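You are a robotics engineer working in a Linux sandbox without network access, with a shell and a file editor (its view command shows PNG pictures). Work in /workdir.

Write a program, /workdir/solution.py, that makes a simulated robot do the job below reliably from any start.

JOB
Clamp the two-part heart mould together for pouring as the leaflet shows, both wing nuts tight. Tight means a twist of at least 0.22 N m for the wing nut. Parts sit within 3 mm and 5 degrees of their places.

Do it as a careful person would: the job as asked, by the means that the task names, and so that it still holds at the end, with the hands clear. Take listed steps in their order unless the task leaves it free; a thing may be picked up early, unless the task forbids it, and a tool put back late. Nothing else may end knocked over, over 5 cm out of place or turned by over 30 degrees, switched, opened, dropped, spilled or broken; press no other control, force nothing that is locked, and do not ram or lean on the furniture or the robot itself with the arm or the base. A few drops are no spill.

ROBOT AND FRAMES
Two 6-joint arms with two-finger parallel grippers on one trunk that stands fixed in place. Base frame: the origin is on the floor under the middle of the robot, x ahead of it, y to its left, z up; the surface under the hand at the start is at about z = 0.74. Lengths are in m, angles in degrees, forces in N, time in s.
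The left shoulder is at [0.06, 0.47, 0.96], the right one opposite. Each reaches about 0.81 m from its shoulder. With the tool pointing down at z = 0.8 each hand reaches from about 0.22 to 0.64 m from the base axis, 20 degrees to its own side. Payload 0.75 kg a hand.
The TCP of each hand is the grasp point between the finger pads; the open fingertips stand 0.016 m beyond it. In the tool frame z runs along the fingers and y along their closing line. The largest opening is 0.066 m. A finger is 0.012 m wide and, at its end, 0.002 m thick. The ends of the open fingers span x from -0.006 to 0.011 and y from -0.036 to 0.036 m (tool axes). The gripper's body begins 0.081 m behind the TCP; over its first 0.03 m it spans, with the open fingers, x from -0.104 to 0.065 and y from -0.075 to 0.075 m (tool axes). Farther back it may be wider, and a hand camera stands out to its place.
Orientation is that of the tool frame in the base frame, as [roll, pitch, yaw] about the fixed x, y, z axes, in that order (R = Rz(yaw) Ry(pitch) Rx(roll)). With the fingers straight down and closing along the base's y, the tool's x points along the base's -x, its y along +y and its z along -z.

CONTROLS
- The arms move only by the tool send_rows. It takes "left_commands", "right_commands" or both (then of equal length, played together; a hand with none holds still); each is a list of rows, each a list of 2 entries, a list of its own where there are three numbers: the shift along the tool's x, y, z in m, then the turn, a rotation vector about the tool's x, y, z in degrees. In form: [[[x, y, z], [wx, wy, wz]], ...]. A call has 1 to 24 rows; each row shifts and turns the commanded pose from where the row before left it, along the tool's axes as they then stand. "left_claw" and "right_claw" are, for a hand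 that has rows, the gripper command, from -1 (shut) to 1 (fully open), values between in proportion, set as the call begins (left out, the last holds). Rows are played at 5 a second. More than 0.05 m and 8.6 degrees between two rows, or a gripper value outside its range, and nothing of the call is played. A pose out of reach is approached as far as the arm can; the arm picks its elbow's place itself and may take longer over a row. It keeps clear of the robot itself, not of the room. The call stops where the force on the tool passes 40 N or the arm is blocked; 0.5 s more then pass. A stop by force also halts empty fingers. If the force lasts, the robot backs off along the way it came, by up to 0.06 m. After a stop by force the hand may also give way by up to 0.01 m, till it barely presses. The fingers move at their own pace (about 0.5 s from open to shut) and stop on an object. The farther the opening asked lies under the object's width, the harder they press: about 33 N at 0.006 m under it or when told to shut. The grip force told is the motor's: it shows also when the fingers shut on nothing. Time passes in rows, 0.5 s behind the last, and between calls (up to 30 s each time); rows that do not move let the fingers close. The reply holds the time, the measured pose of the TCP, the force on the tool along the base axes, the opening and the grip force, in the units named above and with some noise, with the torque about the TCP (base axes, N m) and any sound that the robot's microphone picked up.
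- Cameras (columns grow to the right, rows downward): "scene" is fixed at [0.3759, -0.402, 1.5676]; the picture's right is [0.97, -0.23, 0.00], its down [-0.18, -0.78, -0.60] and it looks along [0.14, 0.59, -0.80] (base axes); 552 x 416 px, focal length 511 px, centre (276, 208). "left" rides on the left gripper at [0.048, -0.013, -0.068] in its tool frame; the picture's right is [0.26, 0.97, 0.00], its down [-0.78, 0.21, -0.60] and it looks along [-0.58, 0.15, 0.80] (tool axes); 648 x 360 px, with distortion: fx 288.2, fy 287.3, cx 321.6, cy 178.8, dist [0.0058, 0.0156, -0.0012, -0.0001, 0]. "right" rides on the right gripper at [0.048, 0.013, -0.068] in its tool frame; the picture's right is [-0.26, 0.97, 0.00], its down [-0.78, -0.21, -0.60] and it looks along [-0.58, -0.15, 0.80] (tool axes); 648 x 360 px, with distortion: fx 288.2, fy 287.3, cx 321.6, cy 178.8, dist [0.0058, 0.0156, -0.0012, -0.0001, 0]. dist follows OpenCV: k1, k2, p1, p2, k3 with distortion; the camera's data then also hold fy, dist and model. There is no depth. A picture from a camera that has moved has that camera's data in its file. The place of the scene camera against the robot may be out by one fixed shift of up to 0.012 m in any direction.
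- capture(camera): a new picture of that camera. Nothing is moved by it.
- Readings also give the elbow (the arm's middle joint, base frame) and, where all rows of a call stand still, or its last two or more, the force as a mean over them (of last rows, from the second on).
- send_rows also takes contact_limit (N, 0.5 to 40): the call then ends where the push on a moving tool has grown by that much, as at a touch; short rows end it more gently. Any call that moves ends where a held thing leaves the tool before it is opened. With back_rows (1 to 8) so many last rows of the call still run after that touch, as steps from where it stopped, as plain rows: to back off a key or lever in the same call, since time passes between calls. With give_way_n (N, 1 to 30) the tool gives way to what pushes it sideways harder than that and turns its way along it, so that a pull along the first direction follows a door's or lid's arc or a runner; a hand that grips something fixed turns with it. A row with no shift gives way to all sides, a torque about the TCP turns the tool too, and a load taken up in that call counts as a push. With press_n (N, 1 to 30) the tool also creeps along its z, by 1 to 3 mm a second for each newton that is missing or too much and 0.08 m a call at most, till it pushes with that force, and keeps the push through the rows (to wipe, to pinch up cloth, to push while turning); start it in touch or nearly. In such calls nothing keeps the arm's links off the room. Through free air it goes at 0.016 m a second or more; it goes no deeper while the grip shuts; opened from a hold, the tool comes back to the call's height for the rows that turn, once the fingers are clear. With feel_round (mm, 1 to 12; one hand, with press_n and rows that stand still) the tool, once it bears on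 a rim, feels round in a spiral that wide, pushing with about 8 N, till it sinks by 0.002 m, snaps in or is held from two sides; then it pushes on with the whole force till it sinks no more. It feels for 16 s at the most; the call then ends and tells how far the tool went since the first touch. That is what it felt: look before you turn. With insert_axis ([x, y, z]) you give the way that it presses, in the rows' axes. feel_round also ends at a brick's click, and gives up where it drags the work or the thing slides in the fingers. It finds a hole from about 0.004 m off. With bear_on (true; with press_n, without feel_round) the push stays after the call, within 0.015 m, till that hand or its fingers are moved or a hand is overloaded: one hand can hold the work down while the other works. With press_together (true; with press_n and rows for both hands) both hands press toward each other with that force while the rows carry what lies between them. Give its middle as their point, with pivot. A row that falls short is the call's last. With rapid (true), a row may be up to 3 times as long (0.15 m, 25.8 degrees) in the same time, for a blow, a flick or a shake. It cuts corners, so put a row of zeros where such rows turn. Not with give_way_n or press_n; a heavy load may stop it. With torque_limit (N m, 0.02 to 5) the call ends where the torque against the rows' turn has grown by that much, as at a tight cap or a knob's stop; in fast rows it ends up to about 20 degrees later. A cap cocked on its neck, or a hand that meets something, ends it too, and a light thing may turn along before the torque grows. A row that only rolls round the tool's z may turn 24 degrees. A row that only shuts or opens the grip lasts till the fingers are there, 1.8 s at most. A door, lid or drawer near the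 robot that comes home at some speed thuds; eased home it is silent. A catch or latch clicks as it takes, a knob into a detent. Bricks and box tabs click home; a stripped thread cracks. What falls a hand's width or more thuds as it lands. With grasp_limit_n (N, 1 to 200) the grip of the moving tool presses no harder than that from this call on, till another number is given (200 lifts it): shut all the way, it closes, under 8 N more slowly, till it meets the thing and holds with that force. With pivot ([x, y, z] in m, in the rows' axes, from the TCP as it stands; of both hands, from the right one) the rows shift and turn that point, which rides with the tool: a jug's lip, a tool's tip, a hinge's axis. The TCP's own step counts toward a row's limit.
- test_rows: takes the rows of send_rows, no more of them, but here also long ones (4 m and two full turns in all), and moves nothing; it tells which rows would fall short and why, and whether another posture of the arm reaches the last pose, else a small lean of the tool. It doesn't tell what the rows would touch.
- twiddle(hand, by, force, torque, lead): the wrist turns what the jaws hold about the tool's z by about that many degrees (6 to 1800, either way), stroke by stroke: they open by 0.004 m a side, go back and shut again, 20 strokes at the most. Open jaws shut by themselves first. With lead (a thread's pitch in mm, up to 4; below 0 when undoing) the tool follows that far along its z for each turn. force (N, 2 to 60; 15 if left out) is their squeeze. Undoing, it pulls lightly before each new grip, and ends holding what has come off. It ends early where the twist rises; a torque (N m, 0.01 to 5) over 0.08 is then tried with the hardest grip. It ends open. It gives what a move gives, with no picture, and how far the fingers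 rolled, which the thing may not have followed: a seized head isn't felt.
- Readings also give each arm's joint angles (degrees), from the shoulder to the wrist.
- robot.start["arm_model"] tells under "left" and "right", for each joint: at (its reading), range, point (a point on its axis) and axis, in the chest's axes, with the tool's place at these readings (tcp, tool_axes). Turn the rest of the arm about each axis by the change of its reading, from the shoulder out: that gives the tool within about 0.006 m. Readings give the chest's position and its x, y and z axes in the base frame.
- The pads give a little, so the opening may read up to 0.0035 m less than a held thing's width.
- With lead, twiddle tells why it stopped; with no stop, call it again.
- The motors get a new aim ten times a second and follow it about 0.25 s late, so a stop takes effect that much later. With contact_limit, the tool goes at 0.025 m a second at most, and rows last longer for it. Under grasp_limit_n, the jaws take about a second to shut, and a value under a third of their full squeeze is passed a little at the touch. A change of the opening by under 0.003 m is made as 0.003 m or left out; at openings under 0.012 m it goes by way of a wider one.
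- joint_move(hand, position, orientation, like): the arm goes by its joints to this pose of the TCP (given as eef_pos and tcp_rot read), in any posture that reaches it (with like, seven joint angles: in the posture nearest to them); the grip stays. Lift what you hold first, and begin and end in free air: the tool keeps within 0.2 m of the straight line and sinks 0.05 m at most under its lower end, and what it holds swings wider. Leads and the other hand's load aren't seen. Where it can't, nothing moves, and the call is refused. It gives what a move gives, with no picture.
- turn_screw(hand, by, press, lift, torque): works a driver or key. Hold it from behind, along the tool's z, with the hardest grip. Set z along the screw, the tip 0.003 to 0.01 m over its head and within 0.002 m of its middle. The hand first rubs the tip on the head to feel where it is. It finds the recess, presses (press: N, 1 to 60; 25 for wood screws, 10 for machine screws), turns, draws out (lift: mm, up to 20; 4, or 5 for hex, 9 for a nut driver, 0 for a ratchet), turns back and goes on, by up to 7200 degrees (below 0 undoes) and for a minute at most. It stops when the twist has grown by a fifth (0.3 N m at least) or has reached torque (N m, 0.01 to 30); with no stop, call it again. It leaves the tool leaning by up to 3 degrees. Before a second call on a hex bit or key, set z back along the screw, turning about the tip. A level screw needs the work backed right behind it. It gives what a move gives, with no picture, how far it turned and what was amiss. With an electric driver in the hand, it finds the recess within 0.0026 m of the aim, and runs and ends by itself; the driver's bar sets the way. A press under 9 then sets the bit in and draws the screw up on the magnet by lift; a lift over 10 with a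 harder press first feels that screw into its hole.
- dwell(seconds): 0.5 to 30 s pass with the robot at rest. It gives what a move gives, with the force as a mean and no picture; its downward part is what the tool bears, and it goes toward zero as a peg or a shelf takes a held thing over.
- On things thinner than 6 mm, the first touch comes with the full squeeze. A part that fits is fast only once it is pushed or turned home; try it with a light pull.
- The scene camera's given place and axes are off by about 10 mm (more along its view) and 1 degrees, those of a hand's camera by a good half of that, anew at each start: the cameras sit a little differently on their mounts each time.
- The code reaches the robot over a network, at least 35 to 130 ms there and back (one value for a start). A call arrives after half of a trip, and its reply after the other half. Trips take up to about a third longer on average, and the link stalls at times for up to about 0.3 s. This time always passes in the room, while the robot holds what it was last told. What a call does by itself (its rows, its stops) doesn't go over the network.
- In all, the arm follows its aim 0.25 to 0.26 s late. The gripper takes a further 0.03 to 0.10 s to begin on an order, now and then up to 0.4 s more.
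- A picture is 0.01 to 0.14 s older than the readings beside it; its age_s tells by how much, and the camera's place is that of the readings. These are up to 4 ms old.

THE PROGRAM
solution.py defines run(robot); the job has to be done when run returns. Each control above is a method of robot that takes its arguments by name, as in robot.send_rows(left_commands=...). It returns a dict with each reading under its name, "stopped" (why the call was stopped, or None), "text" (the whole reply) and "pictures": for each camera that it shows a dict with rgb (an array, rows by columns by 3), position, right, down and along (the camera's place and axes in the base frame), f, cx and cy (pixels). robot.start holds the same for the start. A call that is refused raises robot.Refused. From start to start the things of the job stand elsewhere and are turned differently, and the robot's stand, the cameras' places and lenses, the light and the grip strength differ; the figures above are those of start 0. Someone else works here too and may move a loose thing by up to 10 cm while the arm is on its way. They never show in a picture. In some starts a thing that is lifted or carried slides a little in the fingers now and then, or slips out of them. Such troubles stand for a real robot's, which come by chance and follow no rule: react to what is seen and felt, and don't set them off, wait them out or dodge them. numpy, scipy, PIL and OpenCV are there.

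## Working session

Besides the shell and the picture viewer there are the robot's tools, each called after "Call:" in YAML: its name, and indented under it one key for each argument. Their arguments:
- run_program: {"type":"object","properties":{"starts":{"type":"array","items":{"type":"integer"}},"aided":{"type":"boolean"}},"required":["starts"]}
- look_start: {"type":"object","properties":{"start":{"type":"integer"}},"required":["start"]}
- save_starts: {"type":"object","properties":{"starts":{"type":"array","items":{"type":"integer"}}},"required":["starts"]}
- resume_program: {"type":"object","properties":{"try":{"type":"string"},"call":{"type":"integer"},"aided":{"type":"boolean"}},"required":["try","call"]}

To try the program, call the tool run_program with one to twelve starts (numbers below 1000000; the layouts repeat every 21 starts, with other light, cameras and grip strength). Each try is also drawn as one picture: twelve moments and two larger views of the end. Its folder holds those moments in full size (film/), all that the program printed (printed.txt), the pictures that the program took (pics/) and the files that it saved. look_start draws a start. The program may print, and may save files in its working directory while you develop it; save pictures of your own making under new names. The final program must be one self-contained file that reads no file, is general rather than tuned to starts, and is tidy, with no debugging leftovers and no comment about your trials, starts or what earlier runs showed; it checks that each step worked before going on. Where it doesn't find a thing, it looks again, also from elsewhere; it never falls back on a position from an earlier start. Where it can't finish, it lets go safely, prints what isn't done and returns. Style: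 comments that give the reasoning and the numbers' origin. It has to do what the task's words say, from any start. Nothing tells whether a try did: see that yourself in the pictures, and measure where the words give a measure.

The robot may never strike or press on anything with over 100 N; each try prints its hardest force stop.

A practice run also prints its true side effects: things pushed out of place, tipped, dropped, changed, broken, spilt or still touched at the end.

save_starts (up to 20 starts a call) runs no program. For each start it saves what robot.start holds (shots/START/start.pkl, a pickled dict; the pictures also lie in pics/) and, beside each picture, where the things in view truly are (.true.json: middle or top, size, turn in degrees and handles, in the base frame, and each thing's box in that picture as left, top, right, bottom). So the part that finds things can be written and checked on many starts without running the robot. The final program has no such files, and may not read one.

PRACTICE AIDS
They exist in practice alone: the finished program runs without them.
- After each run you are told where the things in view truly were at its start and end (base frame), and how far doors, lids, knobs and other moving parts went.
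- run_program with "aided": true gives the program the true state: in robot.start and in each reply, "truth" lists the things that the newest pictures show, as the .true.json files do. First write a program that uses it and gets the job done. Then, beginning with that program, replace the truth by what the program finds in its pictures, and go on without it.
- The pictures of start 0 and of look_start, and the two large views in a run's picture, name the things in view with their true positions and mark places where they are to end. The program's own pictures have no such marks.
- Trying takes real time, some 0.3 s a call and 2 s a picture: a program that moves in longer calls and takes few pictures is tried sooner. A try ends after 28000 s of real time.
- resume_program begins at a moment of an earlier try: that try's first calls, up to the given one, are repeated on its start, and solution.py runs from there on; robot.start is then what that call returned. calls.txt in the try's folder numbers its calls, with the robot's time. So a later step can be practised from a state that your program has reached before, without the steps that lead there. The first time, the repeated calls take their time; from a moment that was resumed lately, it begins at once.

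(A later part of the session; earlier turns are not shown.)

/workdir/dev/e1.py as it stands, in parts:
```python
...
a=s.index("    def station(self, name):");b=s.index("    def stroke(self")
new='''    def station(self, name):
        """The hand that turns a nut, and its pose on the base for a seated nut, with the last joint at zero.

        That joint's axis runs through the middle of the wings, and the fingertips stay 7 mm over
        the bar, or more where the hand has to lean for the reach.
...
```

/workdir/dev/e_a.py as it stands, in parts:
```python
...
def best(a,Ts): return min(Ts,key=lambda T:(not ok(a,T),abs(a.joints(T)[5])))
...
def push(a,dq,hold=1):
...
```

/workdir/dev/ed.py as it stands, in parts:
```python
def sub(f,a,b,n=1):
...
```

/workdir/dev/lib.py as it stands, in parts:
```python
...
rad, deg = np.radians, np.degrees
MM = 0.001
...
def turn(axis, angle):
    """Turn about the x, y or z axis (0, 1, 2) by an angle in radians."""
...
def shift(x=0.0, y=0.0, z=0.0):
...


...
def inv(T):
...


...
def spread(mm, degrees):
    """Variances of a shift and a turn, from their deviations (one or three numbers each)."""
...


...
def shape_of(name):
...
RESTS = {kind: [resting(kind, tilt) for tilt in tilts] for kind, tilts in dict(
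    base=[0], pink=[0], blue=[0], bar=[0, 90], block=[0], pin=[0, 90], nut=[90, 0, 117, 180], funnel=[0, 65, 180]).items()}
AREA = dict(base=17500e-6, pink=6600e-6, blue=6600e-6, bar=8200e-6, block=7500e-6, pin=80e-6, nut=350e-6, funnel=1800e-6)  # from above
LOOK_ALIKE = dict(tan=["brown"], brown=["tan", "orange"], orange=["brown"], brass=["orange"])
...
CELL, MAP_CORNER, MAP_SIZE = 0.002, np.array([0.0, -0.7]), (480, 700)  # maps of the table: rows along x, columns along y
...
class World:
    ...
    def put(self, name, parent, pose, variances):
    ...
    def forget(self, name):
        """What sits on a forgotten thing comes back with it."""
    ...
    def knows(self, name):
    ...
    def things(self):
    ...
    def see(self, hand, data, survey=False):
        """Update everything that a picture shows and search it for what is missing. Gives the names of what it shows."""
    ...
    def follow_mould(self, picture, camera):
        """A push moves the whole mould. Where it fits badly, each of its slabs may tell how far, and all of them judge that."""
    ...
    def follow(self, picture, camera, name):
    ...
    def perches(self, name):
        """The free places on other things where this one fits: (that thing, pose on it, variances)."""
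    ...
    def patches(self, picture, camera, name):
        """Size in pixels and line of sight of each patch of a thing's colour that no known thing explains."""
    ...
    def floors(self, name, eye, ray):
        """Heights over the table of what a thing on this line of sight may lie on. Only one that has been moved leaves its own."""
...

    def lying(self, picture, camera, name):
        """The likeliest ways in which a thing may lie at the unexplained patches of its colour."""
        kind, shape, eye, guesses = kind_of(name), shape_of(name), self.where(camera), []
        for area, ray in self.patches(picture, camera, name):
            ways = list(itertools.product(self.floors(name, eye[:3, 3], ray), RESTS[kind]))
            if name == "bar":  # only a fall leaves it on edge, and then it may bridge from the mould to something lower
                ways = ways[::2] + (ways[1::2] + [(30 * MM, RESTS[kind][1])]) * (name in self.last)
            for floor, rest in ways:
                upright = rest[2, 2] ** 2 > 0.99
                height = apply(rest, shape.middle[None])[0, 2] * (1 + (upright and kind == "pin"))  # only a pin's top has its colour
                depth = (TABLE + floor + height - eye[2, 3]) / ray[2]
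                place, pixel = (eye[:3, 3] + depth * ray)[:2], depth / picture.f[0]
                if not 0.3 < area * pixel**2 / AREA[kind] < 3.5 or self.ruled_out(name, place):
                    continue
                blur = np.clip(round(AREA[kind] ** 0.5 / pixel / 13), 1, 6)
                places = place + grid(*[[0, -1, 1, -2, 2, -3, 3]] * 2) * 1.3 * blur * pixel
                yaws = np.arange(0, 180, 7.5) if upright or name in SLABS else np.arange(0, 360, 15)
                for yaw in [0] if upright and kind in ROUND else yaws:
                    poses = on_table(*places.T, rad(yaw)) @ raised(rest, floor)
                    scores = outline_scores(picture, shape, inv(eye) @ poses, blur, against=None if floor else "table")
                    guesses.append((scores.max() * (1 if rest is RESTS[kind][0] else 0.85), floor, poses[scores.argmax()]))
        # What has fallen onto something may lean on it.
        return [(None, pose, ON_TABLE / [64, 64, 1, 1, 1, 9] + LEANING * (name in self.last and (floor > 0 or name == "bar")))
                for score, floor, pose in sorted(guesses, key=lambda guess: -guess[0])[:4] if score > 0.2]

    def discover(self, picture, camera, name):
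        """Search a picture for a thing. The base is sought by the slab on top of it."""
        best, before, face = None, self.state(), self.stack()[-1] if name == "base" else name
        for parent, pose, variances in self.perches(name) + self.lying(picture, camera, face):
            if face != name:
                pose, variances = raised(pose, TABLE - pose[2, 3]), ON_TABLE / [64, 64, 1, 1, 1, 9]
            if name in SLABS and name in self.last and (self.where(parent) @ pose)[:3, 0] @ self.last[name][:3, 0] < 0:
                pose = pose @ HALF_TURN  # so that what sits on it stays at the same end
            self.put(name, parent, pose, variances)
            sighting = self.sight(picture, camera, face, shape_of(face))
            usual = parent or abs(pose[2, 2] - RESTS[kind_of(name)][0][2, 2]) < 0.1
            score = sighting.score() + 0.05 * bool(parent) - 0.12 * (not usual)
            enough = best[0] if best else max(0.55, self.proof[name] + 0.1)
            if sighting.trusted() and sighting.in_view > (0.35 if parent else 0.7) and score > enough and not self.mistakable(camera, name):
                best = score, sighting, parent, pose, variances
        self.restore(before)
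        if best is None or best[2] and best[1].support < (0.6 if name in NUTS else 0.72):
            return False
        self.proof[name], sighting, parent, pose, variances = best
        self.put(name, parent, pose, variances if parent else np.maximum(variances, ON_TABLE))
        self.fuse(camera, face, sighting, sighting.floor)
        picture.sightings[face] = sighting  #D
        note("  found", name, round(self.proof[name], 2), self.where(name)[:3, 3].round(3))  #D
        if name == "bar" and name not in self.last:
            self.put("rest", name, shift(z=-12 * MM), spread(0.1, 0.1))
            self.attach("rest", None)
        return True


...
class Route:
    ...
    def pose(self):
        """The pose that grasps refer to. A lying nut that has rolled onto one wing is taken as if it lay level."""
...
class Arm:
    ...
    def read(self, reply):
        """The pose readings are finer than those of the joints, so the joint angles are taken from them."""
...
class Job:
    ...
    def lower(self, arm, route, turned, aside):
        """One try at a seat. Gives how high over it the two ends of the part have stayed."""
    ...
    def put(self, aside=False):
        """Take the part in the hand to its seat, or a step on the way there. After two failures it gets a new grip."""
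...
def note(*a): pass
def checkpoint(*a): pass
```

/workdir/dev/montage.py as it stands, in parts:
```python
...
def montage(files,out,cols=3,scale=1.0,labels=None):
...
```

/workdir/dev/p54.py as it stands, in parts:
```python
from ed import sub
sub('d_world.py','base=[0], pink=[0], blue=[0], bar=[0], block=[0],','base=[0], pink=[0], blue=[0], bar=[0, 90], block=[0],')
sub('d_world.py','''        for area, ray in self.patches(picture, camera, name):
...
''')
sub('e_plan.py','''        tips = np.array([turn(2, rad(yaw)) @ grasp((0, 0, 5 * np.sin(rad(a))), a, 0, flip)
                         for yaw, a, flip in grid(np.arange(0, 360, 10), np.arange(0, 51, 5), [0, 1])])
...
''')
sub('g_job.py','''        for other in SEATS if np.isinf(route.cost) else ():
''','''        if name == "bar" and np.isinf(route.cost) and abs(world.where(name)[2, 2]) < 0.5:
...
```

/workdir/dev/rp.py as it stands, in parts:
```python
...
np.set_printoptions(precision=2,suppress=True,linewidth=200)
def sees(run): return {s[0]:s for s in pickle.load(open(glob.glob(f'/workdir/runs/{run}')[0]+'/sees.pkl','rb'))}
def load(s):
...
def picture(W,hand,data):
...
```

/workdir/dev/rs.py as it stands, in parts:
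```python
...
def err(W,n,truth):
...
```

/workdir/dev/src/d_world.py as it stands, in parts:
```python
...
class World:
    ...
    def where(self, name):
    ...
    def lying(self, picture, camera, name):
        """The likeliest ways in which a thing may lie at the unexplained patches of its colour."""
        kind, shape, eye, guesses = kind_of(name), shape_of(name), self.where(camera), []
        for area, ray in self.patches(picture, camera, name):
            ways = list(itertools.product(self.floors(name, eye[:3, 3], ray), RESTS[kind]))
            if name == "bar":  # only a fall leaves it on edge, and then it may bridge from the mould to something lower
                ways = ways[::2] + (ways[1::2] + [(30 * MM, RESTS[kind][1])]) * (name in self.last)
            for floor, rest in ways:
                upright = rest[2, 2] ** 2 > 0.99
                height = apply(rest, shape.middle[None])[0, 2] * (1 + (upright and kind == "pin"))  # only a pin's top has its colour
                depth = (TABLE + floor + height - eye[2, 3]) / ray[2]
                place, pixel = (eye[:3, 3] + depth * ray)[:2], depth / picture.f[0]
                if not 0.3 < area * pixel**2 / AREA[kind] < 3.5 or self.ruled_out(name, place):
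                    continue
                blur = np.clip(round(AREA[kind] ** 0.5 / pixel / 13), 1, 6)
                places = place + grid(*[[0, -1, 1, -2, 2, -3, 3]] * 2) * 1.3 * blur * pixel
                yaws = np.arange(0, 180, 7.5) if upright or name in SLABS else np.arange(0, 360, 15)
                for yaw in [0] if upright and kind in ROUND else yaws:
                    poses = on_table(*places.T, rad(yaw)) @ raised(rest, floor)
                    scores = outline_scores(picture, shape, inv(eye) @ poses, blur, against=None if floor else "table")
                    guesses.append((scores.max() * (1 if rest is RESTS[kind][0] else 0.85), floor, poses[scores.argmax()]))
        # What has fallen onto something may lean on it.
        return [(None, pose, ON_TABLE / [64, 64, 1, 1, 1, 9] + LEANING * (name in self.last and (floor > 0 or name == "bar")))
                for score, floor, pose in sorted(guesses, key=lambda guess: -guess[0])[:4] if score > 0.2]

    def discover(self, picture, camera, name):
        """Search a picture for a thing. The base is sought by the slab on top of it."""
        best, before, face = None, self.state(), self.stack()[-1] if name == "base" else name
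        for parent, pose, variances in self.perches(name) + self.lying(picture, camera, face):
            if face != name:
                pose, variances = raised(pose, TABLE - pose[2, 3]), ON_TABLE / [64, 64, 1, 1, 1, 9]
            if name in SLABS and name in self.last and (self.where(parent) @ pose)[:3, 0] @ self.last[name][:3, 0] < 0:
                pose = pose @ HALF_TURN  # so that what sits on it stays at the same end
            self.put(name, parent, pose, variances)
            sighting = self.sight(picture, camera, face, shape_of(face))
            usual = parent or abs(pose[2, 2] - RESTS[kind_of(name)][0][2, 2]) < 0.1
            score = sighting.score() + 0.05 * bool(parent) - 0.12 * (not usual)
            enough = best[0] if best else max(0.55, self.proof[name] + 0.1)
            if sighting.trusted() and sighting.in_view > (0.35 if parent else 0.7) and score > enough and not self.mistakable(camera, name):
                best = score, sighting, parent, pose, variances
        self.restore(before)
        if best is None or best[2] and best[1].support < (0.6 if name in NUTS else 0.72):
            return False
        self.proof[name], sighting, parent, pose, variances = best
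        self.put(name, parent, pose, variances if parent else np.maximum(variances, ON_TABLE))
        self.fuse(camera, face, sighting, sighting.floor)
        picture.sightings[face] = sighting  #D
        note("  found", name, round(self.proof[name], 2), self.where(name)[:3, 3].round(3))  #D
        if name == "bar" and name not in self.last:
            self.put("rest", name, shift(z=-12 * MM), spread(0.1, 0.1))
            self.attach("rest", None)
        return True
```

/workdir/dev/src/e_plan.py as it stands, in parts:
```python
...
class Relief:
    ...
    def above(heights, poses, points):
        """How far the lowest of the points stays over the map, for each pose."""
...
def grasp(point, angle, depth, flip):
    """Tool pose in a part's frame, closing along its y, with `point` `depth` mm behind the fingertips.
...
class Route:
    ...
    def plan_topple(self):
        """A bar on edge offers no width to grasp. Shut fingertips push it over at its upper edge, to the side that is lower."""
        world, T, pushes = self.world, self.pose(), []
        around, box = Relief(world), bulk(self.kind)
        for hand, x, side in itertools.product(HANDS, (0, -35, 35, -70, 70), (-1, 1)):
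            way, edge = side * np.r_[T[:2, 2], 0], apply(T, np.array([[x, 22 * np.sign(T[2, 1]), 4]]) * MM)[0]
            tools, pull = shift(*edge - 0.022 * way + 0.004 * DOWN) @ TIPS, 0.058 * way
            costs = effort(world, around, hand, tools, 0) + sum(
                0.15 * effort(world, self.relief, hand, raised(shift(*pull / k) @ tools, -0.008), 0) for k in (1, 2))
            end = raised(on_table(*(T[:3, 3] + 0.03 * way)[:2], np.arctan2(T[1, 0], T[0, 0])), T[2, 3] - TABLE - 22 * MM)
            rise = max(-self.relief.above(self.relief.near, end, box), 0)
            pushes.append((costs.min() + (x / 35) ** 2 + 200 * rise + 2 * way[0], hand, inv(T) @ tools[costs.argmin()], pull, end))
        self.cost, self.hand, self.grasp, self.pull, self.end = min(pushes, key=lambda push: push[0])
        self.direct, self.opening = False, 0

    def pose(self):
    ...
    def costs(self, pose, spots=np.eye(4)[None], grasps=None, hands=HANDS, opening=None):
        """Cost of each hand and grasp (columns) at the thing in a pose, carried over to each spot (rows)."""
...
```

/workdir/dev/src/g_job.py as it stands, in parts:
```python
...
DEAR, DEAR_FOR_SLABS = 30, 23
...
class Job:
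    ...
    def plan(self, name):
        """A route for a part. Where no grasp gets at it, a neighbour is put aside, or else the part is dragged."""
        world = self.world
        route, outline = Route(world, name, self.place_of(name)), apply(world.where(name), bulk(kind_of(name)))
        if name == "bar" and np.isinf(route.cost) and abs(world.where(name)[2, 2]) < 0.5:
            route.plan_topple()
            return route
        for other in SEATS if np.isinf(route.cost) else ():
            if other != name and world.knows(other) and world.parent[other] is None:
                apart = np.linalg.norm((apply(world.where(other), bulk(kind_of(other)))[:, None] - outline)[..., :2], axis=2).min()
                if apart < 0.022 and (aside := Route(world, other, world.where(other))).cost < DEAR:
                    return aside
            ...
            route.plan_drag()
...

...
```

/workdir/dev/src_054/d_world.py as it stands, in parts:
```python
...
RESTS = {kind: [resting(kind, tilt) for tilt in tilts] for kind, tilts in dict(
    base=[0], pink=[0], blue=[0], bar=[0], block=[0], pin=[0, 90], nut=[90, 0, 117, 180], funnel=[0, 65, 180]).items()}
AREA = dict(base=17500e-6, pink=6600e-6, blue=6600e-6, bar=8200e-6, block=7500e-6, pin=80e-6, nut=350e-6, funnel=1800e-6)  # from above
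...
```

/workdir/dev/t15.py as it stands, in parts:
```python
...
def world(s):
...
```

Call:
resume_program:
  try: "054_start1021"
  call: 376
  aided: true

```text
start 1021: the program ran to its end; ended at 477 s after 118 calls; force stops 0; side effects: none; picture: runs/057_start1021/film.png
truly, at the start (base frame, m): clamp base middle [0.514, 0.022, 0.774], turned -102.0 degrees; pink mould half middle [0.45, 0.191, 0.75], turned 10.0 degrees; core pin middle [0.529, -0.233, 0.765], turned -87.0 degrees; core pin middle [0.531, -0.273, 0.765], turned -87.0 degrees; blue mould half middle [0.596, 0.22, 0.749], turned 99.0 degrees; clamp bar middle [0.647, -0.066, 0.756], turned -75.0 degrees; pouring funnel middle [0.365, -0.132, 0.765], turned 170.0 degrees; wing nut middle [0.599, -0.305, 0.748], turned -99.0 degrees; wing nut middle [0.451, -0.209, 0.748], turned 173.0 degrees; parts block middle [0.531, -0.278, 0.75], turned -87.0 degrees; clamp bar rest middle [0.647, -0.066, 0.746], turned -75.0 degrees; cottage ridge beam middle [0.514, 0.36, 0.746], turned -90.0 degrees
truly, at the end (base frame, m): clamp base middle [0.514, 0.022, 0.774], turned -102.0 degrees; pink mould half middle [0.514, 0.023, 0.762], turned 79.0 degrees; blue mould half middle [0.513, 0.023, 0.781], turned 79.0 degrees; clamp bar middle [0.514, 0.023, 0.794], turned -102.0 degrees; pouring funnel middle [0.365, -0.132, 0.765], turned 170.0 degrees; wing nut middle [0.453, -0.209, 0.748], turned 173.0 degrees; clamp bar rest middle [0.625, -0.066, 0.746], turned -88.0 degrees; parts block middle [0.529, -0.278, 0.75], turned -86.0 degrees; heart mould leaflet middle [0.822, -0.03, 0.873], turned -93.0 degrees; cottage roof slab middle [0.514, 0.433, 0.754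], turned 90.0 degrees; cottage ridge beam middle [0.514, 0.36, 0.746], turned -90.0 degrees; cottage roof slab middle [0.514, 0.512, 0.754], turned -90.0 degrees; cottage base middle [0.519, 0.647, 0.752], turned -90.0 degrees
Trying again: bar is out of reach.
Done: lay the bar on.
```

```bash
cd /workdir; cut -c1-230 runs/056_start1021/out.txt | head -120
```

```text
cut: runs/056_start1021/out.txt: No such file or directory
```

```bash
cd /workdir; cut -c1-200 runs/057_start1021/out.txt | head -90; cd dev; python3 -c "
import glob
from montage import montage
F=sorted(glob.glob('/workdir/runs/057_start1021/v*.jpg'))
montage(F,'/workdir/view/a.png',5,0.33)"
```

```text
   0 ===== lay the bar on t=0 real=2
   0 travel 1 0.012
   1 travel 1 0.012
   4   found nut 1 0.84 [ 0.45 -0.21  0.75]
   4   see r base:0.69/172 pink:0.76/69 blue:0.73/203 nut 1:0.91/57
   4 travel 1 0.012
   7   found block 0.63 [ 0.62 -0.05  0.74]
   7   see r base:0.76/144 blue:0.99/94 nut 1:0.97/62 block:0.63/206[ 89.3 229.5  -0.1  -1.3   0. ]
   7 travel 1 0.012
  10   found funnel 0.91 [ 0.36 -0.13  0.74]
  10   see r base:0.84/144 pink:0.60/75 blue:0.83/178 block:0.51/165[ 88.7 228.9  -0.1  -1.4   0. ] nut 1!:0.95/13 funnel:0.91/183
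  10 travel 1 0.012
  13   found bar 0.67 [ 0.55 -0.1   0.75]
  13   see r base:0.72/113 pink!:0.27/31 blue:0.78/103 block!:0.36/115 funnel:0.92/120 nut 1:0.94/39 bar:0.69/172[ 43.4  31.9 -43.5  -6.3 -45.9]
  13 travel 1 0.012
  16   found nut 2 0.97 [ 0.61 -0.3   0.75]
  16   found block 0.95 [ 0.53 -0.27  0.74]
  16   see r base:0.86/71 pink!:0.41/19 blue:0.88/146 bar!:0.05/211 block:0.95/188 funnel:0.93/80 nut 1:0.96/51 nut 2:0.97/47
  16 travel 1 0.012
  19   upset bar
  19   see r base:0.96/87 pink!:0.31/36 blue:0.97/74 bar:0.82/103[ 31.3  32.4 -48.5  -4.1 -24.3] block:0.93/150 funnel:0.97/154 nut 1:0.97/44 nut 2:0.98/34
  19 travel 1 0.012
  20 travel 1 0.012
  23   see l base:0.52/121 pink:0.47/54 blue:0.94/132 bar!:0.42/45 funnel:0.82/114 nut 1:0.89/27
  23 travel 1 0.012
  26   see l base:0.96/129 pink:0.47/58 blue:0.93/177 bar!:0.19/145 block:0.86/82
  26 travel 1 0.012
  29   see l base:0.93/112 pink!:0.08/29 blue:0.98/49
  29 route bar left inf False [-11.   0.  19.] 50.0
  29 TROUBLE bar is out of reach
  32 travel 1 0.012
  33 travel 1 0.012
  36   see r base:0.91/217[0.6 4.5 0.4 0.6 0.2] pink!:0.00/49
  36 travel 1 0.012
  39   see r base:0.86/145[0.6 4.5 0.4 0.6 0.2] pink:0.74/76 blue:0.76/182 block:0.55/86 funnel:0.94/106 nut 1:0.94/38
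  39 travel 1 0.012
  42   found bar 0.61 [ 0.51 -0.1   0.77]
  42   see r base:0.81/149[0.6 4.4 0.4 0.6 0.2] pink!:0.33/27 blue:0.85/118 block:0.77/52 nut 1:0.96/62 bar:0.84/167[  3.7  29.5 -21.   -0.3  24. ]
  42 route bar right 9.8 False [  5. -35.  22.] 99.0
  43 travel 1 0.012
  46   see r base:0.76/57[0.6 4.4 0.4 0.6 0.2] blue!:0.39/33 bar:0.60/109[  3.8  27.  -21.3   0.1  23.9]
  46 travel 1 0.012
  49   upset bar
  49   see r base!:0.37/56 blue!:0.32/36 bar:0.45/76[  1.4  26.9 -21.3   0.3  26.7]
  51   advance [(0.6, -0.3, 11.2), (0.3, 0.7, 0.1)]
  51   align [0.8]
  54   advance [(-0.6, -0.2, 6.7), (0.7, 0.8, 2.4), (0.8, 0.8, 0.3)]
  55   drag [ 1.47  0.75 -8.57] [12.5, 8.7, -3.5]
  56   drag [ 0.36  0.96 -8.18] [11.7, 9.4, -3.6]
  57   drag [ 0.69  1.16 -8.3 ] [11.7, 8.3, -3.6]
  58   drag [ 0.27  1.07 -8.21] [10.4, 8.4, -3.8]
  59   drag [ 0.78  1.28 -8.2 ] [10.1, 8.3, -4.0]
  64   upset nut 1
  64   see r base!:0.36/11 bar:0.57/116[-0.8  5.3 -6.8  0.3 -0.9]
  64 travel 1 0.012
  67   upset bar
  67   see r base:0.93/103[-1.   5.9  0.4  0.7  0.2] bar:0.91/220[-0.2  5.3  1.   0.4 -0.1]
  67 route bar right 5.4 False [50.  0. 18.] 25.0
  67 travel 1 0.012
  70   see r base:0.96/121[-1.1  5.8  0.4  0.7  0.2] bar:0.91/165[-0.3  5.5  0.6  0.4  0. ]
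  71 travel 1 0.012
  74   see r bar:0.87/102[-0.1  5.4  0.7  0.4 -0.2]
  74 travel 1 0.012
  77   see r bar:0.84/109[-0.1  5.4  0.5  0.4 -0.3]
  78   advance [(0.1, -0.8, -0.8)]
  78   align [1.0]
  81   advance [(-0.6, -4.1, 8.2), (0.3, -1.8, 2.3), (0.9, 0.1, -0.5)]
  81   align [0.8]
  82 width 0.0428
  86   see r bar^:0.67/99[ 0.2  4.5  0.7  0.4 -0.8]
  86 destination [0.51 0.03 0.79] True
  86 travel 2 0.012
  90   see r base:0.95/26[-1.   5.7  0.4  0.7  0.2] bar^:0.78/98[-1.1  4.7  1.2 -0.1  0.2]
  91   advance [(0.5, 0.7, -0.4)]
  93   see r base:0.95/24[-1.   5.7  0.4  0.7  0.1] bar^:0.87/98[-1.5  5.1  1.   0.4  0.3]
  94   advance [(1.1, 0.7, -0.3)]
  95   align [1.3, 0.6]
 100   advance [(-0.8, -1.0, 17.3), (0.2, -0.9, 11.8), (0.1, 0.1, 7.9), (0.2, 0.6, 6.2), (0.2, 0.6, 6.0)]
 101   feel [-0.41  0.37] [0.09 0.59 2.61] 1.3
 102   feel [ 0.07 -0.77] [-0.    0.49  2.71] 2.1
 103   feel [0.58 0.76] [0.44 0.72 2.59] 2.2
 104   feel [-1.08 -0.19] [-0.75 -0.71  1.18] 2.2
 105   advance [(0.8, 1.0, 4.3)]
 106   feel [ 1.04 -0.66] [0.07 0.43 1.03] 3.1
 107   feel [-0.35  1.3 ] [0.31 0.18 2.21] 3.5
 110   see r base:0.91/35[-1.   5.6  0.4  0.7  0.1] bar^:0.85/96[-1.1  5.1  0.5  0.5 -0.2]
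 110 proud 2.6 0.7
 116   see r base:0.96/90[-1.   5.7  0.4  0.6  0.1] bar:0.93/106[-1.1  5.3  0.8  0.5  0.2]
 116 placed? bar True [-0.63 -0.24  0.96  0.05  0.05 -0.08]
 116 ===== run the first nut down t=476.9 real=201
```

View /workdir/view/a.png

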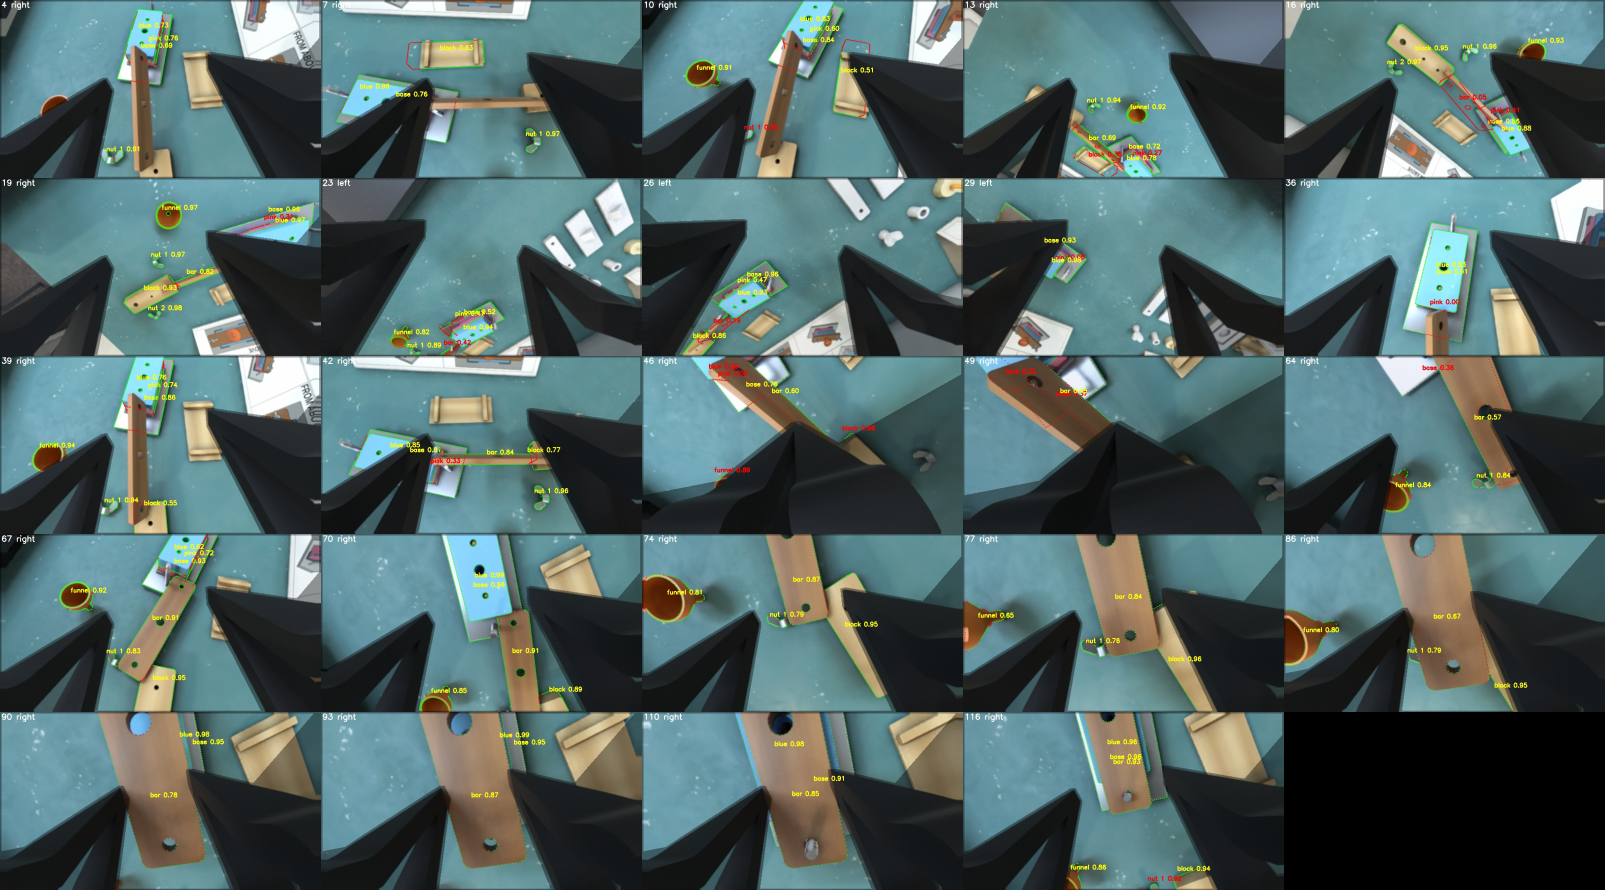

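```bash
cd /workdir/dev; cat > t70.py <<'E'
from rp import *
import lib,time
from rs import err
lib.note=lambda *a:None
S=sees('057_start1021')
print([t for t in S[4][4] if t['name']=='clamp bar'])
for n in (4,7,10,13,16,19,26,39,42):
    W,hand,data,truth=load(S[n])
    W2=load(S[42])[0]
    if W.knows('bar'): W.forget('bar')
    W.last['bar']=W2.last['bar']
    if n<=16:
        for k in ('block',):
            W.put(k,None,W2.pose[k],spread(3,1))
    W.doubted=[]
    p=picture(W,hand,data);cam=hand+' camera';W.follow_mould(p,cam)
    for m in W.things():
        if shape_of(m).colour: W.follow(p,cam,m)
    t=time.time();G=W.lying(p,cam,'bar')
    print(n,'patches',[a for a,_ in W.patches(p,cam,'bar')],'guesses',[(g[1][:3,3].round(3).tolist(),round(g[1][2,2]),round(deg(np.arctan2(g[1][1,0],g[1][0,0])))) for g in G])
    ok=W.discover(p,cam,'bar')
    print('    ->',ok,round(W.proof['bar'],2),err(W,'bar',truth),round(time.time()-t,1))
E
python3 t70.py
```

```text
[{'name': 'clamp bar', 'centre': [0.509, -0.132, 0.795], 'size': [0.188, 0.044, 0.008], 'yaw': -88.0, 'tilt': 67, 'foot_top_z': [0.759, 0.83]}]Traceback (most recent call last):
  File "/workdir/dev/t70.py", line 18, in <module>
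    if shape_of(m).colour: W.follow(p,cam,m)
                           ~~~~~~~~^^^^^^^^^
  File "/workdir/dev/lib.py", line 862, in follow
    picture.sightings[name] = sighting  #D
    ^^^^^^^^^^^^^^^^^
AttributeError: 'Picture' object has no attribute 'sightings'
```

```bash
cd /workdir/dev; sed -i "s/p=picture(W,hand,data);cam/p=picture(W,hand,data);p.sightings={};cam/" t70.py; python3 t70.py 2>&1 | tail -18
cat > p55.py <<'E'
from ed import sub
sub('d_world.py','bar=[0, 90], block','bar=[0], block')
sub('d_world.py','''            ways = list(itertools.product(self.floors(name, eye[:3, 3], ray), RESTS[kind]))
            if name == "bar":  # only a fall leaves it on edge, and then it may bridge from the mould to something lower
                ways = ways[::2] + (ways[1::2] + [(30 * MM, RESTS[kind][1])]) * (name in self.last)
            for floor, rest in ways:
''','''            for floor, rest in ways or itertools.product(self.floors(name, eye[:3, 3], ray), RESTS[kind]):
''')
sub('d_world.py','def lying(self, picture, camera, name):','def lying(self, picture, camera, name, ways=None):')
sub('d_world.py','''        for parent, pose, variances in self.perches(name) + self.lying(picture, camera, face):
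''','''        guesses = self.perches(name) + self.lying(picture, camera, face)
        if name == "bar" and name in self.last:
            guesses += self.lying(picture, camera, name, ON_EDGE)
        for parent, pose, variances in guesses:
''')
sub('d_world.py','''AREA = dict(''','''# A bar that has fallen may stand on edge, upright or leaning: on the table, on the mould, or from it to something lower.
ON_EDGE = [(floor * MM, shift(z=22 * MM) @ turn(1, rad(slope)) @ turn(0, rad(tilt)) @ shift(z=-4 * MM))
           for floor, slope in [(0, 0), (12, 0), (45, 0), (30, -12), (30, 12)] for tilt in (62, 90, 118)]
AREA = dict(''')
E
python3 p55.py; python3 - <<'E'
import glob
src=''.join(open(f).read() for f in sorted(glob.glob('/workdir/dev/src/*.py')))
open('/workdir/dev/lib.py','w').write(src+'\ndef note(*a): pass\ndef checkpoint(*a): pass\n')
E
sed -i "s/G=W.lying(p,cam,'bar')/G=W.lying(p,cam,'bar',ON_EDGE)/; s/round(g\[1\]\[2,2\])/round(g[1][2,2],1)/" t70.py; python3 t70.py | tail -18
```

```text
4 patches [np.int32(542), np.int32(7789), np.int32(4974), np.int32(134)] guesses [([0.499, -0.103, 0.752], 1, 90), ([0.499, -0.103, 0.752], 1, 98), ([0.497, -0.136, 0.74], 1, 98), ([0.497, -0.136, 0.74], 1, 90)]
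    -> False 0.0  0.4
7 patches [np.int32(373), np.int32(5465), np.int32(3610)] guesses [([0.529, -0.118, 0.752], 1, 90), ([0.624, -0.038, 0.742], 1, 90), ([0.51, -0.098, 0.762], 0, 90), ([0.624, -0.038, 0.742], 1, 98)]
    -> False 0.0  0.4
10 patches [np.int32(1684), np.int32(9264), np.int32(3720), np.int32(1143), np.int32(21)] guesses [([0.495, -0.1, 0.752], 1, 98), ([0.495, -0.1, 0.752], 1, 90), ([0.492, -0.133, 0.74], 1, 98), ([0.492, -0.133, 0.74], 1, 90)]
    -> True 0.58 [-16.8  36.5 -46.9 -38.7] 0.4
13 patches [np.int32(3618)] guesses [([0.559, -0.08, 0.752], 1, 82), ([0.559, -0.064, 0.752], 1, 75), ([0.532, -0.09, 0.774], 0, 82), ([0.532, -0.1, 0.774], 0, 90)]
    -> True 0.66 [ 22.2  24.6 -21.6   3.1] 0.2
16 patches [np.int32(1570), np.int32(2033), np.int32(2080)] guesses [([0.777, -0.107, 0.752], 1, 90), ([0.777, -0.107, 0.752], 1, 82), ([0.777, -0.115, 0.752], 1, 98), ([0.753, -0.127, 0.774], 0, 90)]
    -> True 0.65 [271.1  18.2 -41.8 -61.5] 0.4
19 patches [np.int32(29), np.int32(1148), np.int32(1054), np.int32(2064)] guesses [([0.784, -0.106, 0.752], 1, 90), ([0.784, -0.131, 0.752], 1, 82), ([0.784, -0.106, 0.752], 1, 98), ([0.792, -0.106, 0.752], 1, 75)]
    -> False 0.0  0.2
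26 patches [np.int32(156), np.int32(1898), np.int32(346), np.int32(689), np.int32(168)] guesses [([0.62, -0.017, 0.752], 1, 90), ([0.62, -0.017, 0.752], 1, 98), ([0.625, -0.032, 0.742], 1, 90), ([0.625, -0.032, 0.742], 1, 98)]
    -> False 0.0  0.3
39 patches [np.int32(376), np.int32(8437), np.int32(4576), np.int32(373), np.int32(87)] guesses [([0.501, -0.098, 0.752], 1, 98), ([0.501, -0.098, 0.752], 1, 90), ([0.499, -0.138, 0.74], 1, 98), ([0.499, -0.138, 0.74], 1, 90)]
    -> False 0.0  0.4
42 patches [np.int32(513), np.int32(5443), np.int32(3942)] guesses [([0.509, -0.093, 0.774], 0, 90), ([0.509, -0.112, 0.774], 0, 82), ([0.509, -0.106, 0.774], 0, 98), ([0.531, -0.099, 0.752], 1, 90)]
    -> True 0.61 [  3.7  29.5 -21.   24. ] 0.4
4 patches [np.int32(542), np.int32(7789), np.int32(4974), np.int32(134)] guesses [([0.498, -0.109, 0.772], np.float64(0.5), 90), ([0.501, -0.127, 0.79], np.float64(0.5), 90), ([0.503, -0.132, 0.805], np.float64(0.5), 90), ([0.503, -0.138, 0.809], np.float64(-0.5), 98)]
    -> True 0.76 [-2.2  2.4  0.6  0.6] 1.1
7 patches [np.int32(373), np.int32(5465), np.int32(3610)] guesses [([0.511, -0.131, 0.76], np.float64(0.5), 90), ([0.51, -0.098, 0.762], np.float64(0.0), 90), ([0.51, -0.131, 0.762], np.float64(0.0), 82), ([0.511, -0.131, 0.76], np.float64(0.5), 82)]
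    -> False 0.0  0.7
10 patches [np.int32(1684), np.int32(9264), np.int32(3720), np.int32(1143), np.int32(21)] guesses [([0.5, -0.124, 0.79], np.float64(0.5), 90), ([0.496, -0.107, 0.772], np.float64(0.5), 98), ([0.5, -0.113, 0.79], np.float64(0.5), 98), ([0.496, -0.106, 0.772], np.float64(0.5), 90)]
    -> True 0.75 [-3.1  6.3  0.9  0.4] 0.8
13 patches [np.int32(3618)] guesses [([0.49, -0.139, 0.805], np.float64(0.5), 82), ([0.505, -0.121, 0.79], np.float64(0.5), 75), ([0.505, -0.14, 0.79], np.float64(0.5), 98), ([0.523, -0.11, 0.772], np.float64(0.5), 82)]
    -> True 0.71 [-11.   -1.6  10.7  -1.6] 0.6
16 patches [np.int32(1570), np.int32(2033), np.int32(2080)] guesses [([0.734, -0.127, 0.792], np.float64(0.0), 75), ([0.753, -0.127, 0.774], np.float64(0.0), 90), ([0.734, -0.127, 0.79], np.float64(0.5), 75), ([0.753, -0.117, 0.774], np.float64(0.0), 82)]
    -> True 0.65 [271.1  18.2 -41.8 -61.5] 1.0
19 patches [np.int32(29), np.int32(1148), np.int32(1054), np.int32(2064)] guesses [([0.728, -0.102, 0.79], np.float64(0.5), 105), ([0.728, -0.128, 0.79], np.float64(0.5), 68), ([0.728, -0.112, 0.79], np.float64(0.5), 112), ([0.754, -0.1, 0.772], np.float64(0.5), 82)]
    -> False 0.0  0.5
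26 patches [np.int32(156), np.int32(1898), np.int32(346), np.int32(689), np.int32(168)] guesses [([0.595, -0.02, 0.794], np.float64(-0.5), 98), ([0.595, -0.02, 0.794], np.float64(-0.5), 105), ([0.595, -0.002, 0.794], np.float64(-0.5), 90), ([0.606, -0.057, 0.776], np.float64(-0.5), 90)]
    -> False 0.0  0.6
39 patches [np.int32(376), np.int32(8437), np.int32(4576), np.int32(373), np.int32(87)] guesses [([0.5, -0.104, 0.772], np.float64(0.5), 90), ([0.503, -0.128, 0.79], np.float64(0.5), 90), ([0.504, -0.111, 0.79], np.float64(0.5), 98), ([0.501, -0.104, 0.772], np.float64(0.5), 98)]
    -> True 0.74 [0.8 3.9 0.5 0.5] 1.1
42 patches [np.int32(513), np.int32(5443), np.int32(3942)] guesses [([0.509, -0.093, 0.774], np.float64(0.0), 90), ([0.509, -0.106, 0.772], np.float64(0.5), 90), ([0.509, -0.112, 0.774], np.float64(0.0), 82), ([0.509, -0.106, 0.774], np.float64(0.0), 98)]
    -> True 0.63 [  5.3  26.7 -21.3  -2.6] 0.9
```

```bash
cd /workdir/dev; nproc; cat > t71.py <<'E'
from rp import *
import lib,time,os,sys
from rs import err
from multiprocessing import Pool
lib.note=lambda *a:None
EDGE=lib.ON_EDGE
def one(d):
    out=[]
    try: S=pickle.load(open(d+'/sees.pkl','rb'))
    except Exception: return out
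    for s in S:
        st=pickle.loads(s[2])
        if 'bar' in st['last'] and 'bar' not in st['pose']:
            r=[]
            for e in ([],EDGE):
                lib.ON_EDGE=e
                W,hand,data,truth=load(s);W.clutter[round(.73/CELL):]=.2
                try: W.see(hand,data)
                except Exception as x: r.append(repr(x));continue
                r.append((round(W.proof['bar'],2),err(W,'bar',truth)) if W.knows('bar') else None)
            out.append((d[-14:],s[0],r[0]==r[1],r,[t['tilt'] for t in s[4] if t['name']=='clamp bar']))
            if len(out)>=8: break
    return out
D=[d for p in('046','047','049','050','051','052') for d in sorted(glob.glob(f'/workdir/runs/{p}_*'))]
with Pool(min(os.cpu_count(),6)) as P: R=[x for o in P.map(one,D,1) for x in o]
print(len(R),'pictures;',sum(r[2] for r in R),'same;',sum(r[3][0] is not None for r in R),'found before')
for r in R:
    if not r[2]: print(r)
E
time OMP_NUM_THREADS=1 timeout 280 python3 t71.py
```

```text
2
50 pictures; 49 same; 15 found before
('s/049_start249', 308, False, [None, (np.float64(0.57), '[ 295.9 -203.   -12.5   57.2]')], [27])
real	0m25.702s
user	0m41.673s
sys	0m2.280s
```

```bash
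cd /workdir/dev; cat > p56.py <<'E'
from ed import sub
sub('d_world.py','''            enough = best[0] if best else max(0.55, self.proof[name] + 0.1)
''','''            least = 0.65 if name == "bar" and not usual else 0.55  # the narrow outline of a bar on edge fits many things
            enough = max(least, best[0] if best else self.proof[name] + 0.1)
''')
sub('d_world.py','''        """The likeliest ways in which a thing may lie at the unexplained patches of its colour."""
''','''        """The likeliest ways in which a thing may lie at the unexplained patches of its colour. `ways` are (floor, pose on it)."""
''')
sub('e_plan.py','''        """A bar on edge offers no width to grasp. Shut fingertips push it over at its upper edge, to the side that is lower."""
''','''        """A bar on edge offers no width to grasp, so shut fingertips push it over. Gives whether they can get at it.

        They come down 22 mm beside its upper edge and go 36 mm past it, which tips it even against a lean of 30 degrees.
        """
''')
sub('e_plan.py','''            rise = max(-self.relief.above(self.relief.near, end, box), 0)
            pushes.append((costs.min() + (x / 35) ** 2 + 200 * rise + 2 * way[0], hand, inv(T) @ tools[costs.argmin()], pull, end))
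        self.cost, self.hand, self.grasp, self.pull, self.end = min(pushes, key=lambda push: push[0])
        self.direct, self.opening = False, 0
''','''            # Best is a push at its middle, toward the robot, and to a side where nothing stands.
            costs += (x / 35) ** 2 + 2 * way[0] + 200 * max(-self.relief.above(self.relief.near, end, box), 0)
            if np.isfinite(costs.min()):
                pushes.append((costs.min(), hand, inv(T) @ tools[costs.argmin()], pull, end))
        if pushes:
            self.cost, self.hand, self.grasp, self.pull, self.end = min(pushes, key=lambda push: push[0])
            self.direct, self.opening = False, 0
        return bool(pushes)
''')
sub('g_job.py','''        if name == "bar" and np.isinf(route.cost) and abs(world.where(name)[2, 2]) < 0.5:
            route.plan_topple()
            return route
''','''        if name == "bar" and route.cost > DEAR and abs(world.where(name)[2, 2]) < 0.6 and route.plan_topple():
            return route
''')
E
python3 p56.py; ./mk.py extra=x_edge.py "stop=run the first nut down" tr=6 n=400; python3 t70.py | grep -e '->'; diff -u src_054/d_world.py src/d_world.py | grep '^[+-]'
```

```text
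    -> True 0.76 [-2.2  2.4  0.6  0.6] 1.0
    -> False 0.0  0.7
    -> True 0.75 [-3.1  6.3  0.9  0.4] 0.8
    -> True 0.71 [-11.   -1.6  10.7  -1.6] 0.5
    -> True 0.65 [271.1  18.2 -41.8 -61.5] 1.0
    -> False 0.0  0.5
    -> False 0.0  0.5
    -> True 0.74 [0.8 3.9 0.5 0.5] 1.0
    -> False 0.0  0.7
--- src_054/d_world.py	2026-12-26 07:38:33.037199982 +0000
+++ src/d_world.py	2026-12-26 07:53:40.833847729 +0000
+# A bar that has fallen may stand on edge, upright or leaning: on the table, on the mould, or from it to something lower.
+ON_EDGE = [(floor * MM, shift(z=22 * MM) @ turn(1, rad(slope)) @ turn(0, rad(tilt)) @ shift(z=-4 * MM))
+           for floor, slope in [(0, 0), (12, 0), (45, 0), (30, -12), (30, 12)] for tilt in (62, 90, 118)]
-    def lying(self, picture, camera, name):
-        """The likeliest ways in which a thing may lie at the unexplained patches of its colour."""
+    def lying(self, picture, camera, name, ways=None):
+        """The likeliest ways in which a thing may lie at the unexplained patches of its colour. `ways` are (floor, pose on it)."""
-            for floor, rest in itertools.product(self.floors(name, eye[:3, 3], ray), RESTS[kind]):
+            for floor, rest in ways or itertools.product(self.floors(name, eye[:3, 3], ray), RESTS[kind]):
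-                for yaw in [0] if upright and kind in ROUND else np.arange(0, 180 if upright else 360, 7.5 if upright else 15):
+                yaws = np.arange(0, 180, 7.5) if upright or name in SLABS else np.arange(0, 360, 15)
+                for yaw in [0] if upright and kind in ROUND else yaws:
-        for parent, pose, variances in self.perches(name) + self.lying(picture, camera, face):
+        guesses = self.perches(name) + self.lying(picture, camera, face)
+        if name == "bar" and name in self.last:
+            guesses += self.lying(picture, camera, name, ON_EDGE)
+        for parent, pose, variances in guesses:
-            enough = best[0] if best else max(0.55, self.proof[name] + 0.1)
+            least = 0.65 if name == "bar" and not usual else 0.55  # the narrow outline of a bar on edge fits many things
+            enough = max(least, best[0] if best else self.proof[name] + 0.1)
```

Call:
resume_program:
  try: "054_start1021"
  call: 376
  aided: true

```text
start 1021: the program ran to its end; ended at 613 s after 235 calls; force stops 0; side effects: none; picture: runs/058_start1021/film.png
truly, at the start (base frame, m): clamp base middle [0.514, 0.022, 0.774], turned -102.0 degrees; pink mould half middle [0.45, 0.191, 0.75], turned 10.0 degrees; core pin middle [0.529, -0.233, 0.765], turned -87.0 degrees; core pin middle [0.531, -0.273, 0.765], turned -87.0 degrees; blue mould half middle [0.596, 0.22, 0.749], turned 99.0 degrees; clamp bar middle [0.647, -0.066, 0.756], turned -75.0 degrees; pouring funnel middle [0.365, -0.132, 0.765], turned 170.0 degrees; wing nut middle [0.599, -0.305, 0.748], turned -99.0 degrees; wing nut middle [0.451, -0.209, 0.748], turned 173.0 degrees; parts block middle [0.531, -0.278, 0.75], turned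 -87.0 degrees; clamp bar rest middle [0.647, -0.066, 0.746], turned -75.0 degrees; cottage ridge beam middle [0.514, 0.36, 0.746], turned -90.0 degrees
truly, at the end (base frame, m): clamp base middle [0.514, 0.022, 0.774], turned -102.0 degrees; pink mould half middle [0.514, 0.023, 0.762], turned 78.0 degrees; blue mould half middle [0.514, 0.023, 0.781], turned 78.0 degrees; clamp bar middle [0.514, 0.023, 0.794], turned -102.0 degrees; pouring funnel middle [0.365, -0.132, 0.765], turned 170.0 degrees; wing nut middle [0.599, -0.305, 0.748], turned -99.0 degrees; wing nut middle [0.447, -0.209, 0.748], turned 174.0 degrees; clamp bar rest middle [0.625, -0.066, 0.746], turned -88.0 degrees; parts block middle [0.529, -0.278, 0.75], turned -86.0 degrees; heart mould leaflet middle [0.822, -0.03, 0.873], turned -93.0 degrees; cottage roof slab middle [0.514, 0.433, 0.754], turned 90.0 degrees; cottage ridge beam middle [0.514, 0.36, 0.746], turned -90.0 degrees; cottage roof slab middle [0.514, 0.512, 0.754], turned -90.0 degrees; cottage base middle [0.519, 0.647, 0.752], turned -90.0 degrees
Trying again: bar is not where it was.
Trying again: bar does not show.
Trying again: bar is not where it was.
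Trying again: bar has moved.
Trying again: bar has moved.
Done: lay the bar on.
```

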